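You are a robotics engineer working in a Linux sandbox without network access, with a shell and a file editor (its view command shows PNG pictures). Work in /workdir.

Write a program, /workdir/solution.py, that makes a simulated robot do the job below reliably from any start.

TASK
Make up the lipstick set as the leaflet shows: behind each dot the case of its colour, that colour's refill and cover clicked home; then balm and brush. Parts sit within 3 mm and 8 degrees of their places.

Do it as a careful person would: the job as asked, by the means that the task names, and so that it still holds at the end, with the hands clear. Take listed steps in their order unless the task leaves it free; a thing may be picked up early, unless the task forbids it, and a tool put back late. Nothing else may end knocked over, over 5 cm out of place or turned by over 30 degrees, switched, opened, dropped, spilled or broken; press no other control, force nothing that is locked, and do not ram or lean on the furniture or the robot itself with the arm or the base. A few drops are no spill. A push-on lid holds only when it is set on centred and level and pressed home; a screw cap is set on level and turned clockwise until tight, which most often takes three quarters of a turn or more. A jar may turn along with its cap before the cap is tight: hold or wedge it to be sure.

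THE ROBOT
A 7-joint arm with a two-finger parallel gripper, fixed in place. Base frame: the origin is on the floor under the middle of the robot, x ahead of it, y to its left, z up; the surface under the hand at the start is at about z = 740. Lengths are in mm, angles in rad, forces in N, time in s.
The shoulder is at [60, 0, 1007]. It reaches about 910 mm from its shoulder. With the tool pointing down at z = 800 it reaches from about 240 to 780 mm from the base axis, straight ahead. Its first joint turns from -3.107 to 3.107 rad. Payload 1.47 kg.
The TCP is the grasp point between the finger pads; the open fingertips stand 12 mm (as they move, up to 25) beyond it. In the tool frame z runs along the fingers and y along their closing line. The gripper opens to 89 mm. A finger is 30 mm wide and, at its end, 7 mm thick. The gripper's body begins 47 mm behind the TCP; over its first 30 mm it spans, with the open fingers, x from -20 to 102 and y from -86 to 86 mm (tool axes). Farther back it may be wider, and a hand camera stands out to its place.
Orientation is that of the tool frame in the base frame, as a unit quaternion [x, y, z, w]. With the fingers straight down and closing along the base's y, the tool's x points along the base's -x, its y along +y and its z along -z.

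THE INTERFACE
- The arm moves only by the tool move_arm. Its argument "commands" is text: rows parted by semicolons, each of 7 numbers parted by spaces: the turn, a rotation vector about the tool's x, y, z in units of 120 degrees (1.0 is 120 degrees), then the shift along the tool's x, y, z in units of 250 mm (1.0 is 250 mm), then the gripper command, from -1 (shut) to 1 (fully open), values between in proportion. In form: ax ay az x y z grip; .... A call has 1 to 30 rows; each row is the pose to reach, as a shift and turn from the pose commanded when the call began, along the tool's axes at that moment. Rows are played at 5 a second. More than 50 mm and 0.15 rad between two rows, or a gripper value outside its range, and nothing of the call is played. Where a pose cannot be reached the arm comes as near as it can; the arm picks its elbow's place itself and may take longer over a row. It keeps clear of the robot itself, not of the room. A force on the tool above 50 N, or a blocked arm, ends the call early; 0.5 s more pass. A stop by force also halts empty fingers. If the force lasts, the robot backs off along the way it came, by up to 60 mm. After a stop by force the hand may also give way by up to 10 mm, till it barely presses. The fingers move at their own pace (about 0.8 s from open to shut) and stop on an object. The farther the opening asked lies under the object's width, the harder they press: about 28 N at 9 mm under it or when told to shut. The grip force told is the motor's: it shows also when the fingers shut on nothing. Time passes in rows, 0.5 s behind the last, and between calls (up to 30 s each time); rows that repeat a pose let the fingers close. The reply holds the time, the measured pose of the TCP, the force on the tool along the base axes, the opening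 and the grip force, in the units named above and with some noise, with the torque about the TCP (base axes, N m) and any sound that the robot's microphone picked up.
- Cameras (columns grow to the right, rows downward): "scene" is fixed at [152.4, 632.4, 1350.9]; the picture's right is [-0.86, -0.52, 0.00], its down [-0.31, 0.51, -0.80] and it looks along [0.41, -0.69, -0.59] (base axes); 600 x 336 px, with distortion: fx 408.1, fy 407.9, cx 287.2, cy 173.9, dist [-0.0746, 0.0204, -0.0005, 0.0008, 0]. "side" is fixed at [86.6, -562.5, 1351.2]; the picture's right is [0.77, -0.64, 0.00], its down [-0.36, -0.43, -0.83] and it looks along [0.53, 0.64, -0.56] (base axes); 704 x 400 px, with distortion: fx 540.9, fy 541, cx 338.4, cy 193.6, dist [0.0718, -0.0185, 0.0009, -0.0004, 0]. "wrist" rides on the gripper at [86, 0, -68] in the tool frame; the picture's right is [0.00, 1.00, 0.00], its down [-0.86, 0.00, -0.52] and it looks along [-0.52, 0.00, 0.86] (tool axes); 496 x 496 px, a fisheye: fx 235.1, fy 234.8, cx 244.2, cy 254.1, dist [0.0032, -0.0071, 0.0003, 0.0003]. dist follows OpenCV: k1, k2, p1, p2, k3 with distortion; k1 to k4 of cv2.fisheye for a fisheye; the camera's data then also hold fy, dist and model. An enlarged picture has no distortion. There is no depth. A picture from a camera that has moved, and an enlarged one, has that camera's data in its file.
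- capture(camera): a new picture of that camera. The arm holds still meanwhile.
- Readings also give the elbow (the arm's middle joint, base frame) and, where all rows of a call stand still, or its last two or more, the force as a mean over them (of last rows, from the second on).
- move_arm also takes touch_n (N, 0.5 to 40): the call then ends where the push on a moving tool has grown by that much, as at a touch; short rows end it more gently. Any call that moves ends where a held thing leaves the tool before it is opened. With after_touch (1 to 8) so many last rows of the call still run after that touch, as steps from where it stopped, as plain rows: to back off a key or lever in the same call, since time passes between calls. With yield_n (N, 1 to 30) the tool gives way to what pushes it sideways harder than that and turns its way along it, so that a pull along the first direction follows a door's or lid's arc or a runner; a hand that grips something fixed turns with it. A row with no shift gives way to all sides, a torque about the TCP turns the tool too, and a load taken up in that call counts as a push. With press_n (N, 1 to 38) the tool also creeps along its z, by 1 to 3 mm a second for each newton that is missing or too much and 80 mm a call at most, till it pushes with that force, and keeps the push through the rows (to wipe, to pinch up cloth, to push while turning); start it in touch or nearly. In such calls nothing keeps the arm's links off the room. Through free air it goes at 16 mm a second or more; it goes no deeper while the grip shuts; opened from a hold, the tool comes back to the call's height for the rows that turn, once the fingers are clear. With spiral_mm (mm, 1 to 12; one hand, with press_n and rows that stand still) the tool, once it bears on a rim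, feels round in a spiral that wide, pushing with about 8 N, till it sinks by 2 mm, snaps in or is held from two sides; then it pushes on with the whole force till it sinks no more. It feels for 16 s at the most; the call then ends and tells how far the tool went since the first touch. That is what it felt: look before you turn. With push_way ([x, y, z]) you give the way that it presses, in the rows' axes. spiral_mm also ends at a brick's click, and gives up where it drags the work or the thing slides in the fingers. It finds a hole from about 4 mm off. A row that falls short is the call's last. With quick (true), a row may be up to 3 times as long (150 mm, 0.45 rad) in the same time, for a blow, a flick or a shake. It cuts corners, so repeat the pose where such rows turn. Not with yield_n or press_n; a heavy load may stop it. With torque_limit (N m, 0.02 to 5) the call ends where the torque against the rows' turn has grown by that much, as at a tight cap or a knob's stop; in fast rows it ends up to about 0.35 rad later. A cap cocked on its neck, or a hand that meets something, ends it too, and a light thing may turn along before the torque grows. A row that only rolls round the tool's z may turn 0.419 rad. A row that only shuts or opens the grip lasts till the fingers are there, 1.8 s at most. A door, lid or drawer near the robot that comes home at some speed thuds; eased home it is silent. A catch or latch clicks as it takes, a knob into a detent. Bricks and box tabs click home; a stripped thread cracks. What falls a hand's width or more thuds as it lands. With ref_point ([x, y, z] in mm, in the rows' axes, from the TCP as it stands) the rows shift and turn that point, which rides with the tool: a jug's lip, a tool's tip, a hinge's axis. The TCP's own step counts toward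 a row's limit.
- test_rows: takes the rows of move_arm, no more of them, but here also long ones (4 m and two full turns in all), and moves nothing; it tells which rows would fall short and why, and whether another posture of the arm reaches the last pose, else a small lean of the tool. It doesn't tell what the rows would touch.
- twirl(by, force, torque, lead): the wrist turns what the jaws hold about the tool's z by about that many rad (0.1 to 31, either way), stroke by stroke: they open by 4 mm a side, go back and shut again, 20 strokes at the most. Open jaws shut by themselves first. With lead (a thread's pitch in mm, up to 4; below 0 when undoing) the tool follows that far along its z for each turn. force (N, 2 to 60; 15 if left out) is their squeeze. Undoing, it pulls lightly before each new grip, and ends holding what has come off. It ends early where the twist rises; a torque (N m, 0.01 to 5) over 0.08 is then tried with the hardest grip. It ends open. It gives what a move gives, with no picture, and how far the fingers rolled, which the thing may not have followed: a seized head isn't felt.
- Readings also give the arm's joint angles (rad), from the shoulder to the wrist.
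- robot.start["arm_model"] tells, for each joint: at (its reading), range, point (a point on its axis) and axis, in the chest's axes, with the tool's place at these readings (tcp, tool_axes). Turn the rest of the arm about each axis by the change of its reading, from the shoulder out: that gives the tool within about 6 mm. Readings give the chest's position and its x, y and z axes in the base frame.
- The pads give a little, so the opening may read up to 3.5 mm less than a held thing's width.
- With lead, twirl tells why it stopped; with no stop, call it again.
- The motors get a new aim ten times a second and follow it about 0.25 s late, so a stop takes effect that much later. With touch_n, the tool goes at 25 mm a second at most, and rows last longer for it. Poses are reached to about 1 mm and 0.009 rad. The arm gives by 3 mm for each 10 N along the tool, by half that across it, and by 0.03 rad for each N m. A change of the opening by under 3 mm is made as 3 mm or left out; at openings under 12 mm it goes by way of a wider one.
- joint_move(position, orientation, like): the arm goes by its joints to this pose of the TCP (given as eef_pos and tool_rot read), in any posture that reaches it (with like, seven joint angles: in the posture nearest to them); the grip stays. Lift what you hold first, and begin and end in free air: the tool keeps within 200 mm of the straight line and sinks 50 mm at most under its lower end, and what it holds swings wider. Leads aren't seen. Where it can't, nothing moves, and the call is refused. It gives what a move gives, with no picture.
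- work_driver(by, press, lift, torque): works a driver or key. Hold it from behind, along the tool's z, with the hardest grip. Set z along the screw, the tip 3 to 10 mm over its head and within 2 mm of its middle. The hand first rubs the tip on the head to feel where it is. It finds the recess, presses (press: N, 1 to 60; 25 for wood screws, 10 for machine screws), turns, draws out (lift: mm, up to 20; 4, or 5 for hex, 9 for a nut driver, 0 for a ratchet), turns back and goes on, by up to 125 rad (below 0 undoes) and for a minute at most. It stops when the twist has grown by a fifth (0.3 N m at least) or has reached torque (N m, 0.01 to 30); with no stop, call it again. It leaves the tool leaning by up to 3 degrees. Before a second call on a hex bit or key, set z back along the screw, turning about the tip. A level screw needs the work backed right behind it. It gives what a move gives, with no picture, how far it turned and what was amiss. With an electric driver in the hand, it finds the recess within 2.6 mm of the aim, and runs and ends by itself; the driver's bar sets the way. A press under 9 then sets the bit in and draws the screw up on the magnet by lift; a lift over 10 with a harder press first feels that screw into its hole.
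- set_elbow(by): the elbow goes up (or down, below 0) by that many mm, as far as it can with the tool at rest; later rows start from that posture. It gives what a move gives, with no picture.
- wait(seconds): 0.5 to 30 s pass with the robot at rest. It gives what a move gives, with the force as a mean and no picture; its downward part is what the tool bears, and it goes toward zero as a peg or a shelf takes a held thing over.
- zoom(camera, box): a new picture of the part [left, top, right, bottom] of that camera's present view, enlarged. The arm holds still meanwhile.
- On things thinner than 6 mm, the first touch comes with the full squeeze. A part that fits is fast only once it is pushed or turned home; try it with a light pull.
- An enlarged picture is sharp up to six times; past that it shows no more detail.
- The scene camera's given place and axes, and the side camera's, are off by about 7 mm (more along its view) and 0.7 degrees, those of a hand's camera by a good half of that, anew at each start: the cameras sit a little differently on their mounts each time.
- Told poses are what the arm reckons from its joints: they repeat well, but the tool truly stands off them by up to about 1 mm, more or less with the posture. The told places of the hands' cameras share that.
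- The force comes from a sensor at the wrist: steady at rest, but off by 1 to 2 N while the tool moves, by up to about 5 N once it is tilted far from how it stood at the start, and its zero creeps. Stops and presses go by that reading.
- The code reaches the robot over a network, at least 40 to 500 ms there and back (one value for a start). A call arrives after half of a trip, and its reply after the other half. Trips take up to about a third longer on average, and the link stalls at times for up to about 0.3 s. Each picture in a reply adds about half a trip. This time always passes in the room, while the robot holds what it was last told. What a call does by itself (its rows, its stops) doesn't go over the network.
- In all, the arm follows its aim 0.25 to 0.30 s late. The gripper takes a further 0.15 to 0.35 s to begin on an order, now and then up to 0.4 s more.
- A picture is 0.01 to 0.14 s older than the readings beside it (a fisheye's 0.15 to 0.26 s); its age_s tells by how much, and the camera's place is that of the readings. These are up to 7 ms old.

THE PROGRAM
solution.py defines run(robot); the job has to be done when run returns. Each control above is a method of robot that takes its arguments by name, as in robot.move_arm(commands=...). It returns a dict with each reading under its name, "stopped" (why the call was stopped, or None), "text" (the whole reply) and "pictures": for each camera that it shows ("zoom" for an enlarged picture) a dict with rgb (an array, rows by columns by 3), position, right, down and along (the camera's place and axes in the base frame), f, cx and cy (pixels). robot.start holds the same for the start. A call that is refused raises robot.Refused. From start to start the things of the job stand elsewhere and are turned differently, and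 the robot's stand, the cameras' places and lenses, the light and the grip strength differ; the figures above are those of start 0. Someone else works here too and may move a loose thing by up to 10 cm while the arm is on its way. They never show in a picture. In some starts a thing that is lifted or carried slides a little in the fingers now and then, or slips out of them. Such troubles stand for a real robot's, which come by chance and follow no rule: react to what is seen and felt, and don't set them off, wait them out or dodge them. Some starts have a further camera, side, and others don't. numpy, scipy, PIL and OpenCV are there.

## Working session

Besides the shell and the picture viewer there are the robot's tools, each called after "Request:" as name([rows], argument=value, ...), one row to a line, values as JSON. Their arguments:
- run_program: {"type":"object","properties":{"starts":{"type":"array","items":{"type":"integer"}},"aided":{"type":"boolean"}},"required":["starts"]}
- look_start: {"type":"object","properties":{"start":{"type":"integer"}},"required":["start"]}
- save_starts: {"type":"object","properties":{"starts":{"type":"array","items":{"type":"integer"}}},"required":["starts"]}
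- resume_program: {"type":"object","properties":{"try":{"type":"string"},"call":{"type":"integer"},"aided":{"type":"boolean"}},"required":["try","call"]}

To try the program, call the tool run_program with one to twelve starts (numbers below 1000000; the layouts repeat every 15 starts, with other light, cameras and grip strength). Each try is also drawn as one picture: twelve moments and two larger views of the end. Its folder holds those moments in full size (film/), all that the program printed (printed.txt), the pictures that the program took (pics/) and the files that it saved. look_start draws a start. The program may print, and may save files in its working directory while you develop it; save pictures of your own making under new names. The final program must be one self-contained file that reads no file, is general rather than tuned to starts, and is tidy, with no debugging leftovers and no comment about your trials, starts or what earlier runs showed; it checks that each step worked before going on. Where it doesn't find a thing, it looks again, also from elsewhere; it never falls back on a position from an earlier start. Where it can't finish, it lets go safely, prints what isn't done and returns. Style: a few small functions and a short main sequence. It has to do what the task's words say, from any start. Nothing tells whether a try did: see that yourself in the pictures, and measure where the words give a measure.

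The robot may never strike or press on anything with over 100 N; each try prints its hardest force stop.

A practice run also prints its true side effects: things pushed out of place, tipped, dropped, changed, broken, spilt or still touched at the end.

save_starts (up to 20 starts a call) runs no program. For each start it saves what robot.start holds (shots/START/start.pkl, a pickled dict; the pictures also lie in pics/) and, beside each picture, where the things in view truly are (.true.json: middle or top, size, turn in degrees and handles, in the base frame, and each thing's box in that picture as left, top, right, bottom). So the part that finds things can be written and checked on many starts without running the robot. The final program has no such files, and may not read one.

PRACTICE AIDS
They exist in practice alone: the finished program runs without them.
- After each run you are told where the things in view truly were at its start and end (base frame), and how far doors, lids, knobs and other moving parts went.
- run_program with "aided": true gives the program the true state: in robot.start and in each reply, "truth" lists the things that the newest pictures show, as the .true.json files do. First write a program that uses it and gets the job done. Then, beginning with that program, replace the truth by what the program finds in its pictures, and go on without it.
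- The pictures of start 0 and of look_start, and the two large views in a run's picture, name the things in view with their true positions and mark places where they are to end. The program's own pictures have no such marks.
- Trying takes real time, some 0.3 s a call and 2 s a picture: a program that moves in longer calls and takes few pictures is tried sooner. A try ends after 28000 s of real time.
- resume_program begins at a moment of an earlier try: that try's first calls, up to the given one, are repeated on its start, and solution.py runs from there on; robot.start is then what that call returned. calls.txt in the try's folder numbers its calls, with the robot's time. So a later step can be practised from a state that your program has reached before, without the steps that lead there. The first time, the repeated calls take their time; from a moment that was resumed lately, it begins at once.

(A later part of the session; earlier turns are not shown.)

```bash
cd /workdir && ls && cat src/a_shapes.py
```

```text
dev
pics
runs
shots
solution.py
src
start0
v
"""Makes up the lipstick set: cases, refills, covers, then the balm and the brush.

Every thing is a small solid model that is fitted to pictures of the wrist camera. The same
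models give the hand its clearance. Lengths are in mm, poses are 4 x 4 matrices in the base frame.
"""
from dataclasses import dataclass, replace
from functools import cached_property
from itertools import product

import cv2
import numpy as np
from scipy.ndimage import gaussian_filter1d
from scipy.optimize import linear_sum_assignment
from scipy.spatial.transform import Rotation

# ---------------------------------------------------------------- shapes

TABLE = 740.0
AREA = (300.0, 880.0, -640.0, 620.0)  # the part of the table that is searched: x from, to, y from, to
UP = np.array([0.0, 0.0, 1.0])
COLOURS = ("purple", "orange", "pink", "red")
NONE, BODY, GOLD, BORE, BLACK, MINT, HAIR, TOP, SIDE, HOLE, DOT = range(11)

# Turned parts, from foot to top: (height, radius, material up to the next point).
PROFILES = {
    "case": [(.02, 0, BODY), (0, 10, BODY), (.5, 10.5, BODY), (34.5, 10.5, GOLD), (38, 10.5, BODY),
             (39, 10.5, BODY), (40, 9.5, BODY), (40.02, 6.5, BORE), (40.04, 0, NONE)],
    "refill": [(.02, 0, GOLD), (0, 5, GOLD), (1, 6, GOLD), (17, 6, BODY), (17.02, 8, BODY), (37, 8, BODY),
               (37.02, 5.8, BODY), (47.5, 5.8, BODY), (53.8, 3.2, BODY), (55, 1.5, BODY), (55.02, 0, NONE)],
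    "cover": [(.04, 0, BORE), (.02, 8.6, BODY), (0, 10.5, BODY), (1, 10.5, GOLD), (4.2, 10.5, BODY),
              (43.5, 10.5, BODY), (45, 9.3, BODY), (45.02, 0, NONE)],
    "balm": [(.02, 0, MINT), (0, 15.2, MINT), (.8, 16, MINT), (22, 16, GOLD), (34.8, 16, GOLD),
             (36, 14.8, GOLD), (36.02, 0, NONE)],
    "brush": [(.02, 0, BLACK), (0, 5, BLACK), (1, 6, BLACK), (62, 6, BLACK), (70, 4.5, GOLD),
              (88, 3.4, HAIR), (94, 3.6, HAIR), (101, .6, HAIR), (101.02, 0, NONE)],
}
PROFILES = {kind: np.array(points, float) for kind, points in PROFILES.items()}
BOXES = {"stand": (210, 110, 30), "holder": (250, 60, 24), "leaflet": (420, 297, 1)}
LEAFLET_SLOPE = np.radians(63)
HOLDER_FLOOR = {"refill": 7.0, "brush": 5.0}
HOLDER_SLOTS = (-100, -50, 0, 50, 100)
STAND_FLOOR = 12.0
ROW = (75, 25, -25, -75)
HOLES = [(x, -14, 11) for x in ROW] + [(50, 28, 16.5), (-50, 30, 6.5)]  # x, y, radius
DOTS = [(x, -41, 7.5) for x in ROW]


def unit(v):
    return v / np.maximum(np.linalg.norm(v, axis=-1, keepdims=True), 1e-12)


def pose(p=(0, 0, 0), turn=(0, 0, 0)):
    """The pose at p, turned by a rotation vector or matrix."""
    T = np.eye(4)
    T[:3, :3] = turn if np.ndim(turn) == 2 else Rotation.from_rotvec(turn).as_matrix()
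    T[:3, 3] = p
    return T


def inverse(T):
    return pose(-T[:3, :3].T @ T[:3, 3], T[:3, :3].T)


def apply(T, points):
    return np.asarray(points, float) @ T[:3, :3].T + T[:3, 3]


def raised(T, height):
    return pose(UP * height) @ T


def turned_about(point, turn):
    return pose(point, turn) @ pose(-np.asarray(point, float))


def rotvec(R):
    return Rotation.from_matrix(R[:3, :3]).as_rotvec()


def heading(yaw):
    return np.array([np.cos(yaw), np.sin(yaw), 0.0])


def bearing(v):
    return np.arctan2(v[1], v[0])


def wrapped(angle):
    return (angle + np.pi) % (2 * np.pi) - np.pi


@dataclass(eq=False)
class Thing:
    """A turned part or a box; its origin is the middle of its foot and z runs to its top."""
    kind: str
    T: np.ndarray
    colour: str = ""
    size: tuple = None

    @property
    def name(self):
        return f"{self.colour} {self.kind}".strip()

    @property
    def box(self):
        return np.array(self.size or BOXES[self.kind], float)

    @property
    def turned(self):
        return self.kind in PROFILES

    @property
    def length(self):
        return PROFILES[self.kind][-1, 0] if self.turned else self.box[2]

    @property
    def radius(self):
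        return PROFILES[self.kind][:, 1].max() if self.turned else np.hypot(*self.box[:2]) / 2

    @property
    def foot(self):
        return self.T[:3, 3]

    @property
    def axis(self):
        return self.T[:3, 2]

    @property
    def middle(self):
        return self.at(self.length / 2)

    @property
    def lying(self):
        return abs(self.axis[2]) < .7

    def at(self, height):
        return self.foot + self.axis * height

    def moved(self, motion):
        return replace(self, T=motion @ self.T)


def part_at(kind, colour, middle, axis):
    across = unit(np.cross(axis, (0, 1, 0) if abs(axis[2]) > .7 else UP))
    T = pose(middle, np.column_stack([across, np.cross(axis, across), axis]))
    return Thing(kind, T @ pose((0, 0, -PROFILES[kind][-1, 0] / 2)), colour)


def tip_reach(gap):
    """How far the fingertips stand beyond the TCP at this opening."""
    return np.interp(gap, (0, 15, 25, 40, 60, 89), (24.5, 25.2, 25.1, 24.2, 21.1, 12.3))


def hand_boxes(gap):
    """The hand in the tool frame, as rows of x from, to, y from, to, z from, to."""
    half, tip = gap / 2, tip_reach(gap)
    finger = [(-16, 16, half, half + 7, tip - 42, tip),
              (-8, 8, half + 7, half + 14, tip - 42, tip - 7),
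              (-14, 14, half + 3, half + 20, -50, tip - 38),
              (-7, 7, half + 20, half + 36, -52, tip - 47),
              (-7, 7, half + 36, min(half + 53, 87), -75, tip - 56 - gap / 8)]
    mirrored = [(a, b, -d, -c, e, f) for a, b, c, d, e, f in finger]
    body = [(-25, 31, -52, 52, -85, -46), (-38, 38, -52, 52, -190, -85), (-57, -30, -18, 18, -123, -81)]
    camera = [(87, 104, -14, 14, -80, -65), (74, 111, -14, 14, -102, -72), (30, 85, -7, 7, -128, -86)]
    return np.array(finger + mirrored + body + camera, float)


def hand_things(tool, gap):
    """What the wrist camera can see of the hand."""
    return [Thing("hand", tool @ pose(((a + b) / 2, (c + d) / 2, e)), size=(b - a, d - c, f - e))
            for a, b, c, d, e, f in hand_boxes(gap)[:12]]


def hit_turned(profile, eye, rays):
    z0, r0, material = profile[:-1].T
    z1, r1, _ = profile[1:].T
    slope = (r1 - r0) / (z1 - z0)
    r_eye = r0 + slope * (eye[2] - z0)
    x, y, z = rays.T[:, :, None]
    a = x * x + y * y - (slope * z) ** 2
    b = x * eye[0] + y * eye[1] - slope * z * r_eye
    square = b * b - a * (eye[0] ** 2 + eye[1] ** 2 - r_eye ** 2)
    root = np.sqrt(np.maximum(square, 0))
    t = np.stack([-b - root, -b + root]) / np.where(a == 0, 1e-12, a)
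    height = eye[2] + t * z
    t = np.where((square >= 0) & (t > 0) & ((height - z0) * (height - z1) <= 0), t, np.inf).min(0)
    return t.min(1), material.astype(int)[t.argmin(1)]


def hit_box(thing, eye, rays):
    size = thing.box
    corners = np.array([[-.5, -.5, 0], [.5, .5, 1]]) * size
    t = (corners[:, None] - eye) / np.where(rays == 0, 1e-12, rays)
    enter, leave = t.min(0).max(1), t.max(0).min(1)
    point = eye + rays * enter[:, None]
    material = np.where(point[:, 2] > size[2] - 1e-6, TOP, SIDE)
    if thing.kind == "stand":
        for circles, mark in ((HOLES, HOLE), (DOTS, DOT)):
            for x, y, r in circles:
                material[(material == TOP) & (np.hypot(point[:, 0] - x, point[:, 1] - y) < r)] = mark
    return np.where((enter < leave) & (enter > 0), enter, np.inf), material


def cast(things, eye, rays):
    """For each ray: the distance to the first thing that it meets, that thing's index, the material."""
    depth = np.full(len(rays), np.inf)
    index, material = np.full(len(rays), -1), np.zeros(len(rays), int)
    for i, thing in enumerate(things):
        to = thing.middle - eye
        near = np.flatnonzero(to @ to - (rays @ to) ** 2 < thing.radius ** 2 + thing.length ** 2 / 4)
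        if not len(near):
            continue
        local = apply(inverse(thing.T), eye), rays[near] @ thing.T[:3, :3]
        t, m = hit_turned(PROFILES[thing.kind], *local) if thing.turned else hit_box(thing, *local)
        first = t < depth[near]
        depth[near[first]], index[near[first]], material[near[first]] = t[first], i, m[first]
    return depth, index, material


def distance_to(thing, points):
    """Distance of points from a thing, negative inside. The room under the leaflet counts as taken."""
    local = apply(inverse(thing.T), points)
    if thing.turned:
        reach = np.column_stack([np.hypot(local[:, 0], local[:, 1]) - thing.radius,
                                 abs(local[:, 2] - thing.length / 2) - thing.length / 2])
    else:
        reach = abs(local - (0, 0, thing.length / 2)) - thing.box / 2
        if thing.kind == "leaflet":
            reach[:, 2] = local[:, 2]
    return np.linalg.norm(np.maximum(reach, 0), axis=1) + np.minimum(reach.max(1), 0)
```

```bash
cd /workdir && cat src/b_vision.py
```

```text
# ---------------------------------------------------------------- pictures

# For each paint: hue from, to (degrees), saturation from, to, after white balance.
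PAINTS = {"purple": (255, 322, .2, 2), "pink": (328, 354, .18, .6), "red": (353, 372, .48, 2),
          "orange": (13, 27.5, .52, 2), "gold": (31, 58, .5, 2), "wood": (23, 40, .24, .54),
          "mint": (85, 185, .09, .6)}
NOMINAL_MOUNT = pose((86, 0, -68), Rotation.from_euler("ZX", (90, -31.15), degrees=True).as_matrix())


def within(value, low, high, soft):
    return np.clip(np.minimum(value - low, high - value) / soft + .5, 0, 1)


def sample(image, pixels, fill=0.0):
    """The image's values at pixels of shape (rows, columns, 2)."""
    pixels = pixels.astype(np.float32)
    return cv2.remap(image, pixels[..., 0], pixels[..., 1], cv2.INTER_LINEAR, borderValue=(fill,) * 3)


@dataclass
class Camera:
    """What is known of the wrist camera: where it sits on the tool, and how the table looks to it."""
    mount: np.ndarray
    grey: np.ndarray = None


class View:
    """One picture, with the tool's pose and opening at that moment."""

    def __init__(self, picture, tool, gap, camera):
        self.picture, self.tool, self.gap, self.camera = picture, tool, gap, camera
        self.fisheye = picture.get("model") == "fisheye"
        self.focal = np.array([picture["f"], picture.get("fy", picture["f"])])
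        self.centre = np.array([picture["cx"], picture["cy"]])
        self.shape = picture["rgb"].shape[:2]
        self.hand = hand_things(tool, gap)
        self.paints = {}

    @property
    def T(self):
        return self.tool @ self.camera.mount

    @property
    def eye(self):
        return self.T[:3, 3]

    def bent(self, angle):
        return angle * np.polyval([*self.picture["dist"][::-1], 1], angle ** 2)

    def project(self, points):
        p = apply(inverse(self.T), points)
        if self.fisheye:
            off = np.maximum(np.hypot(p[..., 0], p[..., 1]), 1e-9)
            scale = self.bent(np.minimum(np.arctan2(off, p[..., 2]), 1.6)) / off
        else:
            scale = 1 / np.maximum(p[..., 2], 1e-3)
        return p[..., :2] * scale[..., None] * self.focal + self.centre

    def rays(self, pixels):
        p = (np.asarray(pixels, float) - self.centre) / self.focal
        off = np.linalg.norm(p, axis=-1, keepdims=True)
        angle = off + (off - self.bent(off)) if self.fisheye else np.arctan(off)
        return np.concatenate([unit(p) * np.sin(angle), np.cos(angle)], -1) @ self.T[:3, :3].T

    def shows(self, points, margin=4):
        pixels, (rows, columns) = self.project(points), self.shape
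        inside = ((pixels >= margin) & (pixels < (columns - margin, rows - margin))).all(-1)
        if self.fisheye:
            inside &= np.linalg.norm(pixels - self.centre, axis=-1) < .51 * rows - margin
        return inside

    def pixel_size(self, point):
        to = point - self.eye
        return (np.linalg.norm(to) if self.fisheye else to @ self.T[:3, 2]) / self.focal[0]

    @cached_property
    def open_mask(self):
        """Where the picture shows the room, neither the hand nor the lens's rim."""
        pixels = np.mgrid[:self.shape[1]:4, :self.shape[0]:4].T + 1.5
        rays = self.rays(pixels.reshape(-1, 2))
        free = (cast(self.hand, self.eye, rays)[1] < 0) & self.shows(self.eye + rays, 0)
        free = cv2.erode(free.reshape(pixels.shape[:2]).astype(np.uint8), np.ones((5, 5)))
        return cv2.resize(free, self.shape[::-1], interpolation=cv2.INTER_NEAREST).astype(np.float32)

    @cached_property
    def rgb(self):
        return cv2.GaussianBlur(self.picture["rgb"].astype(np.float32), (0, 0), .6) / self.camera.grey

    @cached_property
    def hsv(self):
        return cv2.cvtColor(self.rgb, cv2.COLOR_RGB2HSV)

    @cached_property
    def contrast(self):
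        """Brightness and two colour differences; the latter weigh more, as shadows leave them alone."""
        mix = np.array([[.2, .3, .1], [1.5, -1.5, 0], [.6, .6, -1.2]], np.float32)
        return self.rgb @ mix.T

    def paint(self, name):
        """How well each pixel fits a paint, from 0 to 1."""
        if name not in self.paints:
            hue, saturation, value = cv2.split(self.hsv)
            if name == "black":
                fit = within(value, -1, .45, .15) * within(saturation * value, -1, .16, .06)
            else:
                low, high, pale, deep = PAINTS[name]
                hue = (hue - (low + high) / 2 + 180) % 360 - 180
                fit = within(hue, (low - high) / 2, (high - low) / 2, 4) * within(saturation, pale, deep, .08)
                fit *= within(value * saturation, .04, 9, .03)
            self.paints[name] = fit.astype(np.float32)
        return self.paints[name]


def table_grey(views):
    pixels = [v.picture["rgb"][v.open_mask > 0] for v in views]
    return np.median(np.concatenate(pixels), axis=0).astype(np.float32)


# ---------------------------------------------------------------- fitting models to edges

def circle(x, y, z, radius, spacing):
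    angle = np.linspace(0, 2 * np.pi, max(8, int(2 * np.pi * radius / spacing)), endpoint=False)
    out = np.column_stack([np.cos(angle), np.sin(angle), 0 * angle])
    return (x, y, z) + radius * out, np.cross(UP, out)


def line(start, end, spacing):
    count = int(np.linalg.norm(end - start) / spacing + .5)
    steps = (np.arange(count)[:, None] + .5) / max(count, 1)
    return start + steps * (end - start), np.tile(unit(end - start), (count, 1))


def curves(thing, eye):
    """Points and tangents, in the thing's own frame, of all that could show as an edge from the eye."""
    if not thing.turned:
        corners = np.array([[1, 1, 2], [-1, 1, 2], [-1, -1, 2], [1, -1, 2]]) * thing.box / 2
        found = [line(corners[i - 1], corners[i], 6) for i in range(4)]
        if thing.kind == "stand":
            found += [circle(x, y, thing.length, r, 2.5) for x, y, r in HOLES + DOTS]
        return found
    profile, eye = PROFILES[thing.kind], apply(inverse(thing.T), eye)
    found = [circle(0, 0, z, r, 1.2) for z, r, _ in profile if r > 1]
    for (z0, r0, _), (z1, r1, _) in zip(profile, profile[1:]):
        cosine = (r0 + (r1 - r0) / (z1 - z0) * (eye[2] - z0)) / max(np.hypot(*eye[:2]), 1e-6)
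        if abs(cosine) < 1 and z1 - z0 > 1:
            for side in (1, -1):
                out = heading(bearing(eye) + side * np.arccos(cosine))
                found.append(line(r0 * out + z0 * UP, r1 * out + z1 * UP, 1.2))
    return found


def outline(view, thing, others):
    """The thing's visible edges: points, and for each the way across the edge."""
    points, tangents = (np.concatenate(c) for c in zip(*curves(thing, view.eye)))
    points = apply(thing.T, points)
    across = unit(np.cross(tangents @ thing.T[:3, :3].T, points - view.eye))
    sides = np.concatenate([points + .06 * across, points - .06 * across])
    depth, index, material = (a.reshape(2, -1) for a in cast([thing], view.eye, unit(sides - view.eye)))
    keep = (material[0] != material[1]) & view.shows(points)
    if not thing.turned:
        keep &= (material == TOP).any(0)
    points, across = points[keep], across[keep]
    for shift in (-1, 1):
        beside = points + shift * across - view.eye
        hidden = cast(others, view.eye, unit(beside))[0] < np.linalg.norm(beside, axis=1) - 2.5
        points, across = points[~hidden], across[~hidden]
    return points, across


def edges(view, thing, others, reach):
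    """For the model's edge points: how far across the picture's edge lies, and how clear it is."""
    points, across = outline(view, thing, [*others, *view.hand])
    if not len(points):
        return points, across, np.zeros(0), np.zeros(0)
    pixel = view.pixel_size(thing.middle)
    reach, step = max(reach, 1.5 * pixel), pixel / 2
    offsets = np.arange(-reach - 3 * pixel, reach + 3 * pixel, step)
    probes = points[:, None] + offsets[:, None] * across[:, None]
    along = unit(np.cross(across, points - view.eye))[:, None] * min(.4, 1.5 * pixel)
    profile = sum(sample(view.contrast, view.project(probes + k * along)) for k in (-1, 0, 1)) / 3
    slope = np.linalg.norm(gaussian_filter1d(profile, 1.6, axis=1, order=1, mode="nearest"), axis=2) * 2
    before, here, after = slope[:, :-2], slope[:, 1:-1], slope[:, 2:]
    offsets = offsets[1:-1]
    merit = (here >= before) * (here > after) * here * np.exp(-(offsets / reach) ** 2) * (abs(offsets) <= reach)
    best = np.arange(len(points)), merit.argmax(1)
    bend = np.minimum(before[best] - 2 * here[best] + after[best], -1e-6)
    offset = offsets[best[1]] + step * np.clip((before[best] - after[best]) / bend / 2, -.5, .5)
    return points, across, offset, np.clip((here[best] - .015) / .03, 0, 1) * (merit[best] > 0)


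def leverage(points, across, frame):
    """How far edge points move across for a shift along, and a turn about, the frame's axes."""
    R = frame[:3, :3]
    return np.hstack([across @ R, np.cross(points - frame[:3, 3], across) @ R])


def solve(rows, offsets, weights, spread, so_far, noise):
    """The step that best explains the offsets, heedless of outliers, within the given spread."""
    step, trust = np.zeros(len(spread)), weights
    for scale in (4, 2, 1, 1, 1):
        A = rows * spread
        normal = A.T @ (A * trust[:, None]) / (3 * noise) ** 2 + np.eye(len(spread))
        pull = A.T @ (trust * offsets) / (3 * noise) ** 2 - so_far / np.maximum(spread, 1e-9)
        step = spread * np.linalg.solve(normal, pull)
        trust = weights / (1 + ((offsets - rows @ step) / (scale * noise)) ** 2) ** 2
    return step


def fit(views, thing, others, spread, reaches=(2, 1, .6), axes=np.eye(3)):
    """Moves a thing onto its edges. spread: how far it may shift along and turn about the axes."""
    spread, so_far = np.array(spread, float), np.zeros(6)
    for reach in reaches:
        points, across, offsets, weights = (np.concatenate(a) for a in
                                            zip(*(edges(v, thing, others, reach) for v in views)))
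        frame = pose(thing.middle, axes)
        noise = max(reach / 4, min(v.pixel_size(thing.middle) for v in views) / 2)
        step = solve(leverage(points, across, frame), offsets, weights, spread, so_far, noise)
        thing, so_far = thing.moved(frame @ pose(step[:3], step[3:]) @ inverse(frame)), so_far + step
    return thing


def support(views, thing, others):
    """How many of the model's edge points the pictures bear out, and how many there are."""
    found = total = 0
    for view in views:
        _, _, offsets, weights = edges(view, thing, others, 1)
        found += weights @ (abs(offsets) < .3 + .6 * view.pixel_size(thing.middle))
        total += len(weights)
    return found, total


def confirmed(views, thing, others, share=.5, least=20):
    found, total = support(views, thing, others)
    return total >= least and found >= share * total


def calibrate(camera, views, stand):
    """Finds the camera's true mount, and the stand's place, from views of the stand."""
    spread, so_far = np.array([6, 6, 6, .02, .02, .02, 20, 20, 0, 0, 0, .2]), np.zeros(12)
    for reach in (7, 6, 4, 2, 1, 1):
        frame, data = pose(stand.middle), []
        for view in views:
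            points, across, offsets, weights = edges(view, stand, [], reach)
            rows = np.hstack([-leverage(points, across, view.T), leverage(points, across, frame)])
            data.append((rows, offsets, weights / max(1, view.pixel_size(stand.middle)) ** 2))
        step = solve(*(np.concatenate(a) for a in zip(*data)), spread, so_far, max(reach / 3, .5))
        camera.mount = camera.mount @ pose(step[:3], step[3:6])
        stand, so_far = stand.moved(frame @ pose(step[6:9], step[9:]) @ inverse(frame)), so_far + step
    return stand


# ---------------------------------------------------------------- finding the stand, holder and leaflet

CELL = 3.0
ON_TABLE = (20, 20, 0, 0, 0, .2)


def top_view(views, image_of, height):
    """The pictures laid on a level plane, as a map over x and y, and where that map is known."""
    x, y = np.mgrid[AREA[0] - 60:AREA[1] + 60:CELL, AREA[2]:AREA[3]:CELL]
    points = np.stack([x, y, 0 * x + height], -1)
    total, weight = 0, 1e-9
    for view in views:
        pixels = view.project(points)
        w = sample(view.open_mask, pixels) * unit(view.eye - points)[..., 2] ** 12
        total, weight = total + w * sample(image_of(view), pixels), weight + w
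    return points, (total / weight).astype(np.float32), weight > 1e-6


def best_match(views, image_of, height, regions, span, yaws):
    """The place and yaw at which the map is highest inside a pattern against the regions around it."""
    points, level, known = top_view(views, image_of, height)
    level[~known] = np.median(level[known])
    half = int(span / CELL)
    x, y = np.mgrid[-half:half + 1, -half:half + 1] * CELL
    best = (-np.inf, None)
    for yaw in yaws:
        c, s = np.cos(yaw), np.sin(yaw)
        kernel = sum(w * mask / mask.sum() for w, mask in regions(c * x + s * y, c * y - s * x))
        score = cv2.filter2D(level, -1, kernel.astype(np.float32), borderType=cv2.BORDER_REPLICATE)
        cell = np.unravel_index(score.argmax(), score.shape)
        if score[cell] > best[0]:
            best = score[cell], pose((*points[cell][:2], TABLE), UP * yaw)
    return best


def brightness(view):
    return np.log(np.clip(view.rgb.min(2), .7, 1.7))


def find_stand(views, others=()):
    def regions(x, y):
        out = np.maximum(abs(x) - 105, abs(y) - 55)
        marks = np.any([np.hypot(x - a, y - b) < r for a, b, r in HOLES + DOTS], axis=0)
        return (1, (out < 0) & ~marks), (-.5, marks), (-.5, (out > 0) & (out < 12))
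    score, T = best_match(views, brightness, TABLE + 30, regions, 135, np.radians(np.arange(0, 360, 4)))
    return Thing("stand", T) if score > .15 else None


def find_holder(views):
    def regions(x, y):
        out = np.maximum(abs(x) - 125, abs(y) - 30)
        return (1, out < 0), (-1, (out > 0) & (out < 20))
    score, T = best_match(views, lambda v: v.paint("wood"), TABLE + 24, regions, 155,
                          np.radians(np.arange(0, 180, 3)))
    return fit(views, Thing("holder", T), [], ON_TABLE, (6, 4, 2)) if score > .3 else None


def find_leaflet(views):
    """By its lower edge: paper behind it, table before it and beyond its ends."""
    def regions(x, y):
        return ((1, (abs(x) < 205) & (y > 0) & (y < 15)), (-.7, (abs(x) < 205) & (y < 0) & (y > -15)),
                (-.3, (abs(x) > 225) & (abs(x) < 250) & (abs(y - 8) < 8)))
    score, T = best_match(views, brightness, TABLE, regions, 255, np.radians(np.arange(-135, -44, 1.5)))
    sheet = T @ pose(turn=(LEAFLET_SLOPE, 0, 0)) @ pose((0, BOXES["leaflet"][1] / 2, -1))
    return fit(views, Thing("leaflet", sheet), [], ON_TABLE, (15, 8, 4, 2)) if score > .15 else None


# ---------------------------------------------------------------- finding the parts

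def body_paint(kind, colour):
    return colour or {"balm": "gold", "brush": "black"}[kind]


def votes(view, thing):
    """For each material of a part, what each pixel says for it (1) or against it (-1)."""
    key = thing.kind, thing.colour
    if key not in view.paints:
        own = view.paint(thing.colour or {"balm": "mint", "brush": "black"}[thing.kind])
        gold = view.paint("gold")
        maps = {NONE: -.5 * own, GOLD: np.maximum(2 * gold - 1, own - 1), HAIR: 0 * own,
                BORE: np.maximum(2 * own - 1, view.paint("black") - 1)}
        body = np.maximum(2 * own - 1, .7 * gold - 1)
        view.paints[key] = np.stack([maps.get(material, body) for material in range(HAIR + 1)])
    return view.paints[key]


def agreement(view, thing, others, motions, grid=1.6):
    """The area (mm2) of the picture that fits the part's colours, after each of some small motions."""
    sight = unit(thing.middle - view.eye)
    side = unit(np.cross(thing.axis + 1e-6, sight))
    wide, long = thing.radius + 4, thing.length / 2 * np.linalg.norm(np.cross(thing.axis, sight)) + thing.radius + 6
    u, v = np.mgrid[-wide:wide:grid, -long:long:grid]
    plane = thing.middle + u[..., None] * side + v[..., None] * np.cross(sight, side)
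    rays = unit(plane.reshape(-1, 3) - view.eye)
    depth, index, material = cast([thing], view.eye, rays)
    inside = (index == 0).reshape(u.shape).astype(np.uint8)
    depth = np.where(index == 0, depth, np.linalg.norm(thing.middle - view.eye))
    points = view.eye + rays * depth[:, None]
    keep = (cv2.dilate(inside, np.ones((3, 3))).ravel() > 0) & view.shows(points)
    keep &= cast([*others, *view.hand], view.eye, rays)[0] > depth - 1
    moved = points[keep] @ motions[:, :3, :3].transpose(0, 2, 1) + motions[:, None, :3, 3]
    pixels = np.clip(view.project(moved).round().astype(int), 0, np.array(view.shape[::-1]) - 1)
    return votes(view, thing)[material[keep], pixels[..., 1], pixels[..., 0]].sum(1) * grid ** 2


def shifts(reach, step, first=(1, 0, 0), second=(0, 1, 0)):
    offsets = np.arange(-reach, reach + step / 2, step)
    motions = np.tile(np.eye(4), (len(offsets) ** 2, 1, 1))
    motions[:, :3, 3] = np.array(list(product(offsets, offsets))) @ np.array([first, second], float)
    return motions


def best_shift(views, thing, others, motions, grid=1.6):
    score = sum(agreement(v, thing, others, motions, grid) for v in views) / len(views)
    return score.max(), thing.moved(motions[score.argmax()])


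def settle(views, thing, others):
    """Fits a part that rests on something, and rates the fit by colours and edges."""
    thing = fit(views, thing, others, (5, 5, 0, 0, 0, .2 * thing.lying), (2.5, 1.5, .8))
    found, total = support(views, thing, others)
    area = best_shift(views, thing, others, shifts(0, 1), 1)[0]
    return area + 2.5 * (2 * found - total) / len(views), thing


def ground(point, fixtures):
    """The height of the surface under a point."""
    for thing in fixtures:
        if thing.kind != "leaflet" and distance_to(thing, [(*point[:2], TABLE + 5)])[0] < 0:
            return TABLE + thing.length
    return TABLE


def postures(kind, colour, eye, ray, fixtures):
    """The ways in which a part seen along this ray may rest, on the table or on or in a fixture."""
    probe = part_at(kind, colour, np.zeros(3), UP)
    rests = [(probe.length / 2, axis) for axis in (UP, -UP) if kind in ("case", "cover", "balm")]
    rests += [(probe.radius, heading(yaw)) for yaw in np.radians(np.arange(0, 360, 20))]
    rests += [(probe.length / 2, UP)] * (kind == "refill")
    for level in {TABLE} | {TABLE + f.length for f in fixtures if f.kind != "leaflet"}:
        for height, axis in rests:
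            middle = eye + ray * (level + height - eye[2]) / ray[2]
            if ground(middle, fixtures) == level:
                yield part_at(kind, colour, middle, axis)
    for fixture in fixtures:
        sockets = []
        if fixture.kind == "holder" and kind in HOLDER_FLOOR:
            sockets = [(x, 0, HOLDER_FLOOR[kind]) for x in HOLDER_SLOTS]
        elif fixture.kind == "stand":
            sockets = [(x, y, STAND_FLOOR) for x, y, r in HOLES if r > probe.radius]
        for socket in sockets:
            middle = apply(fixture.T, socket) + UP * probe.length / 2
            if np.linalg.norm(np.cross(middle - eye, ray)) < 25:
                yield part_at(kind, colour, middle, UP)


def sightings(views, paint, known):
    """Patches of a paint that no known thing explains, each as (view, ray), the steepest view first."""
    found = []
    for view in views:
        mask = (view.paint(paint) * view.open_mask > .5).astype(np.uint8)
        _, index, material = cast(known, view.eye, view.rays(np.column_stack([columns, rows])))
        explains = np.array([t.kind == "leaflet" or t.turned for t in known] + [False])
        taken = explains[index] | (material == DOT) | (material == HOLE) & (paint == "black")
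        mask[rows[taken], columns[taken]] = 0
        mask = cv2.morphologyEx(mask, cv2.MORPH_OPEN, np.ones((3, 3)))
        _, _, stats, centres = cv2.connectedComponentsWithStats(mask)
        for area, ray in zip(stats[1:, cv2.CC_STAT_AREA], view.rays(centres[1:])):
            point = view.eye + ray * (TABLE + 20 - view.eye[2]) / min(ray[2], -1e-3)
            inside = AREA[0] - 40 < point[0] < AREA[1] and AREA[2] < point[1] < AREA[3]
            if inside and ray[2] < -.4 and 60 < area * view.pixel_size(point) ** 2 < 4000:
                found.append((ray[2], view, ray, point))
    distinct = []
    for _, view, ray, point in sorted(found, key=lambda f: f[0]):
        if all(view is v or np.linalg.norm(point - p) > 25 for v, _, p in distinct):
            distinct.append((view, ray, point))
    return distinct


def best_views(views, point, count=2):
    clear = [v for v in views if sample(v.open_mask, v.project(point)[None, None])[0, 0] > .5]
    return sorted(clear, key=lambda v: np.linalg.norm(v.eye - point))[:count]


def explain(views, sighting, kind, colour, known):
    """The best pose for a part of this kind at a sighting, with its rating."""
    view, ray, point = sighting
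    fixtures = [t for t in known if not t.turned]
    trials = [best_shift([view], thing, known, shifts(9, 3), 2.4)
              for thing in postures(kind, colour, view.eye, ray, fixtures)]
    trials.sort(key=lambda t: -t[0])
    shortlist = [t for t in trials if t[1].lying][:3] + [t for t in trials if not t[1].lying][:3]
    rated = [(-np.inf, None)]
    for area, thing in shortlist:
        near = best_views(views, thing.middle)
        if near and area > max(10, .5 * trials[0][0]):
            rated.append(settle(near, best_shift(near, thing, known, shifts(3, 1.5))[1], known))
    return max(rated, key=lambda r: r[0])


def find_parts(views, wanted, known):
    """Finds the wanted (kind, colour) parts among what the known things leave unexplained."""
    parts = []
    for paint in dict.fromkeys(body_paint(*w) for w in wanted):
        group = [w for w in wanted if body_paint(*w) == paint]
        places = []
        for sighting in sightings(views, paint, known + parts):
            options = [explain(views, sighting, *w, known + parts) for w in group]
            rating, best = max(options, key=lambda o: o[0])
            rivals = [p for p in places if best and np.linalg.norm(p[1].middle - best.middle) < 18]
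            if rating > 60 and all(rating > p[0] for p in rivals):
                places = [p for p in places if all(p is not r for r in rivals)] + [(rating, best, options)]
        if places:
            ratings = np.array([[max(o[0], 0) for o in options] for _, _, options in places])
            for i, j in zip(*linear_sum_assignment(-ratings)):
                if ratings[i, j] > max(60, .6 * ratings[i].max()):
                    parts.append(places[i][2][j][1])
    return parts


def dot_colours(views, stand):
    """The colour of each dot on the stand, in the order of the holes."""
    points = apply(stand.T, [[(x + dx, y + dy, stand.length) for dx, dy in product((-3, 0, 3), repeat=2)]
                             for x, y, _ in DOTS])
    score = sum(np.array([(sample(v.paint(c), v.project(points)) * sample(v.open_mask, v.project(points))).mean(1)
                          for c in COLOURS]) for v in views)
    return [COLOURS[i] for i in linear_sum_assignment(-score.T)[1]]
```

```bash
cd /workdir && cat dev/base.py dev/t.py dev/t1.py; cat dev/e4.py
```

```text
import numpy as np, cv2, pickle
from scipy.spatial.transform import Rotation as Rot
np.set_printoptions(precision=2, suppress=True, linewidth=160)
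def orient(yaw, pitch=0.):
    c,s=np.cos(yaw),np.sin(yaw)
    R=np.array([[c,s,0],[s,-c,0],[0,0,-1.]])
    return R@Rot.from_rotvec([0,pitch,0]).as_matrix()
class Arm:
    def __init__(s,robot):
        s.r=robot; s.st=robot.start; s.gap=89.; s.log=[]
    @property
    def p(s): return np.array(s.st['eef_pos'])
    @property
    def R(s): return Rot.from_quat(s.st['tool_rot']).as_matrix()
    def go(s,p=None,R=None,gap=None,step=40,hold=0,quiet=False,**kw):
        p=s.p if p is None else np.array(p,float); R=s.R if R is None else R
        if gap is not None: s.gap=gap
        d=s.R.T@(p-s.p); w=Rot.from_matrix(s.R.T@R).as_rotvec()
        n=int(max(1,np.ceil(np.linalg.norm(d)/step),np.ceil(np.linalg.norm(w)/.14)))
        fr=[(i+1)/n for i in range(n)]+[1]*hold
        rows=';'.join(' '.join('%.5f'%v for v in [*(w*f/np.radians(120)),*(d*f/250),s.gap/44.5-1]) for f in fr)
        s.st=s.r.move_arm(commands=rows,**kw)
        if not quiet: print('go',p,'->',s.p,'ang',np.degrees(Rot.from_matrix(s.R.T@R).as_rotvec()),'q',s.st['joint angles'],'F',s.st['force'],'gap',s.st['finger_gap'],s.st['gripper_force'],s.st['stopped'],list(s.st.get('pictures',{})))
        return s.st
def proj(c,P):
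    P=np.atleast_2d(P)-c['position']; X=np.stack([P@c['right'],P@c['down'],P@c['along']],1)
    if c.get('model')=='fisheye':
        r=np.hypot(X[:,0],X[:,1]); t=np.arctan2(r,X[:,2]); k=c['dist']
        td=t*(1+k[0]*t**2+k[1]*t**4+k[2]*t**6+k[3]*t**8); u=X[:,:2]*(td/np.maximum(r,1e-9))[:,None]
    else:
        u=X[:,:2]/X[:,2:]
        if 'dist' in c:
            k=c['dist']; r2=(u**2).sum(1,keepdims=True); u=u*(1+k[0]*r2+k[1]*r2**2)
    return u*[c['f'],c.get('fy',c['f'])]+[c['cx'],c['cy']]
def zoom_at(a,cam,c,P,half):
    u=proj(c,P)[0]; h=half*c['f']/np.linalg.norm(P-c['position'])
    r=a.r.zoom(camera=cam,box=[float(v) for v in np.clip([u[0]-h,u[1]-h,u[0]+h,u[1]+h],0,[c['rgb'].shape[1],c['rgb'].shape[0]]*2)])
    a.log.append((cam,a.p,a.R,a.st['finger_gap'],r['pictures']['zoom']))
    return r
import pickle,time,sys,glob
for f in sorted(glob.glob('/workdir/src/[a-d]_*.py')): exec(compile(open(f).read(),f,'exec'))
np.set_printoptions(precision=2,suppress=True,linewidth=170)
def draw(view,things,scale=1,col=(0,255,0),others=None):
    im=cv2.resize(view.picture['rgb'][:,:,::-1],None,fx=scale,fy=scale,interpolation=cv2.INTER_CUBIC)
    for t in things:
        if t is None: continue
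        P,_=outline(view,t,[o for o in (others or things) if o is not t and o is not None]+view.hand)
        for u in view.project(P): cv2.circle(im,tuple((((u+.5)*scale-.5)*16).astype(int)),8,col,-1,cv2.LINE_AA,4)
    return im
def tile(ims,n,name):
    h,w=ims[0].shape[:2]; ims=[cv2.resize(i,(w,h),interpolation=cv2.INTER_AREA) for i in ims]
    while len(ims)%n: ims.append(ims[0]*0)
    cv2.imwrite(name,np.vstack([np.hstack(ims[i:i+n]) for i in range(0,len(ims),n)]))
def mkview(l,cam):
    c=l[4]; Rc=Rotation.from_matrix(np.column_stack([c['right'],c['down'],c['along']])).as_matrix()
    return View(c,pose(l[1],Rc@NOMINAL_MOUNT[:3,:3].T),l[3],cam)
WANT=[(k,c) for c in COLOURS for k in ('case','refill','cover')]+[('balm',''),('brush','')]
def tname(p): return {'balm':'lip balm pot','brush':'lip brush'}.get(p.kind,f'{p.colour} lipstick {p.kind}')
exec(open('/workdir/dev/t.py').read())
out=[]
for s in sys.argv[1:]:
    L,T,_=pickle.load(open(f'runs/008_start{s}/log.pkl','rb')); t0=time.time()
    cam=Camera(NOMINAL_MOUNT.copy()); V=[mkview(l,cam) for l in L]; cam.grey=table_grey(V[:4])
    st=find_stand(V[:4]); st=calibrate(cam,V[:7],st); d=inverse(NOMINAL_MOUNT)@cam.mount
    print('==',s,'cal',d[:3,3],np.degrees(rotvec(d)),'stand',st.middle-T['lipstick stand']['centre'],dot_colours(V[:7],st),'per view',np.array([np.linalg.norm(fit([v],st,[],(3,3,0,0,0,.1)).foot-st.foot) for v in V[4:7]]))
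    h=find_holder(V[:4]); lf=find_leaflet(V[:4]); t1=time.time()
    print('holder',h.middle,np.degrees(bearing(h.T[:,0])).round(1),'leaflet',lf.middle,np.degrees(bearing(lf.T[:,0])).round(1),T.get('leaflet',{}).get('centre'))
    P=find_parts(V[:7],WANT,[st,h,lf]); print('time',round(t1-t0,1),round(time.time()-t1,1),len(P))
    E=[]
    for p in P:
        t=T[tname(p)]; e=p.middle-t['centre']; E.append(np.linalg.norm(e))
        if E[-1]>1.5 or p.axis[2]<.9 or t['tilt']>5: print('  ',p.name,e,p.axis,np.degrees(bearing(-p.axis)).round(1),t['yaw'],t['tilt'])
    print(np.array(E))
    out+= [draw(v,[st,h,lf]+P,1) for v in (V[0],V[2],V[4])]
    pickle.dump((cam.mount,cam.grey,[(t.kind,t.T,t.colour) for t in [st,h,lf]+P]),open(f'dev/w{s}.pkl','wb'))
tile(out[:9],3,'v/a.png')
def cap(a,tag):
    r=a.r.capture(camera='wrist'); c=r['pictures']['wrist']
    a.log.append((tag,a.p,a.R,a.st['finger_gap'],c)); 
    for t in r.get('truth',[]) if isinstance(r.get('truth'),list) else r['truth']['things']: a.T[t['name']]=t
    return c
def run(robot):
    a=Arm(robot); D=np.radians; a.T={}
    a.st=robot.joint_move(position=[440,0,1020],orientation=list(Rot.from_matrix(orient(0)).as_quat()),like=[0,0,0,1.8,0,1.3,0])
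    for y in (-375,-125,125,375):
        a.go([490,y,910],orient(0,D(15)),quiet=True); cap(a,'survey')
    C=np.array(a.T['lipstick stand']['centre'])+[0,0,15]; C[0]=min(C[0],590)
    for yaw in (80,0,-80):
        a.go(C+[0,0,110],orient(D(yaw)),quiet=True); cap(a,'stand')
    names=[n for n,t in a.T.items() if 'leaflet' not in n and t['size'][0]<50 and t['centre'][0]<660 and np.hypot(t['centre'][0]-60,t['centre'][1])<690]
    rng=np.random.default_rng(int(a.log[0][4]['rgb'].sum()))
    ly=[n for n in names if a.T[n]['tilt']>45][:2]
    for n in ly+list(rng.permutation([n for n in names if n not in ly]))[:4-len(ly)]:
        P=np.array(a.T[n]['centre']); a.go([P[0],P[1],890],orient(D(rng.choice([-90,90]))),gap=36,quiet=True)
        a.go([P[0],P[1],a.T[n]['foot_top_z'][1]+50 if P[1]>0 else 885],quiet=True); cap(a,str(n)); a.go([P[0],P[1],890],quiet=True)
    pickle.dump((a.log,a.T,robot.start['arm_model']),open('log.pkl','wb'))
```

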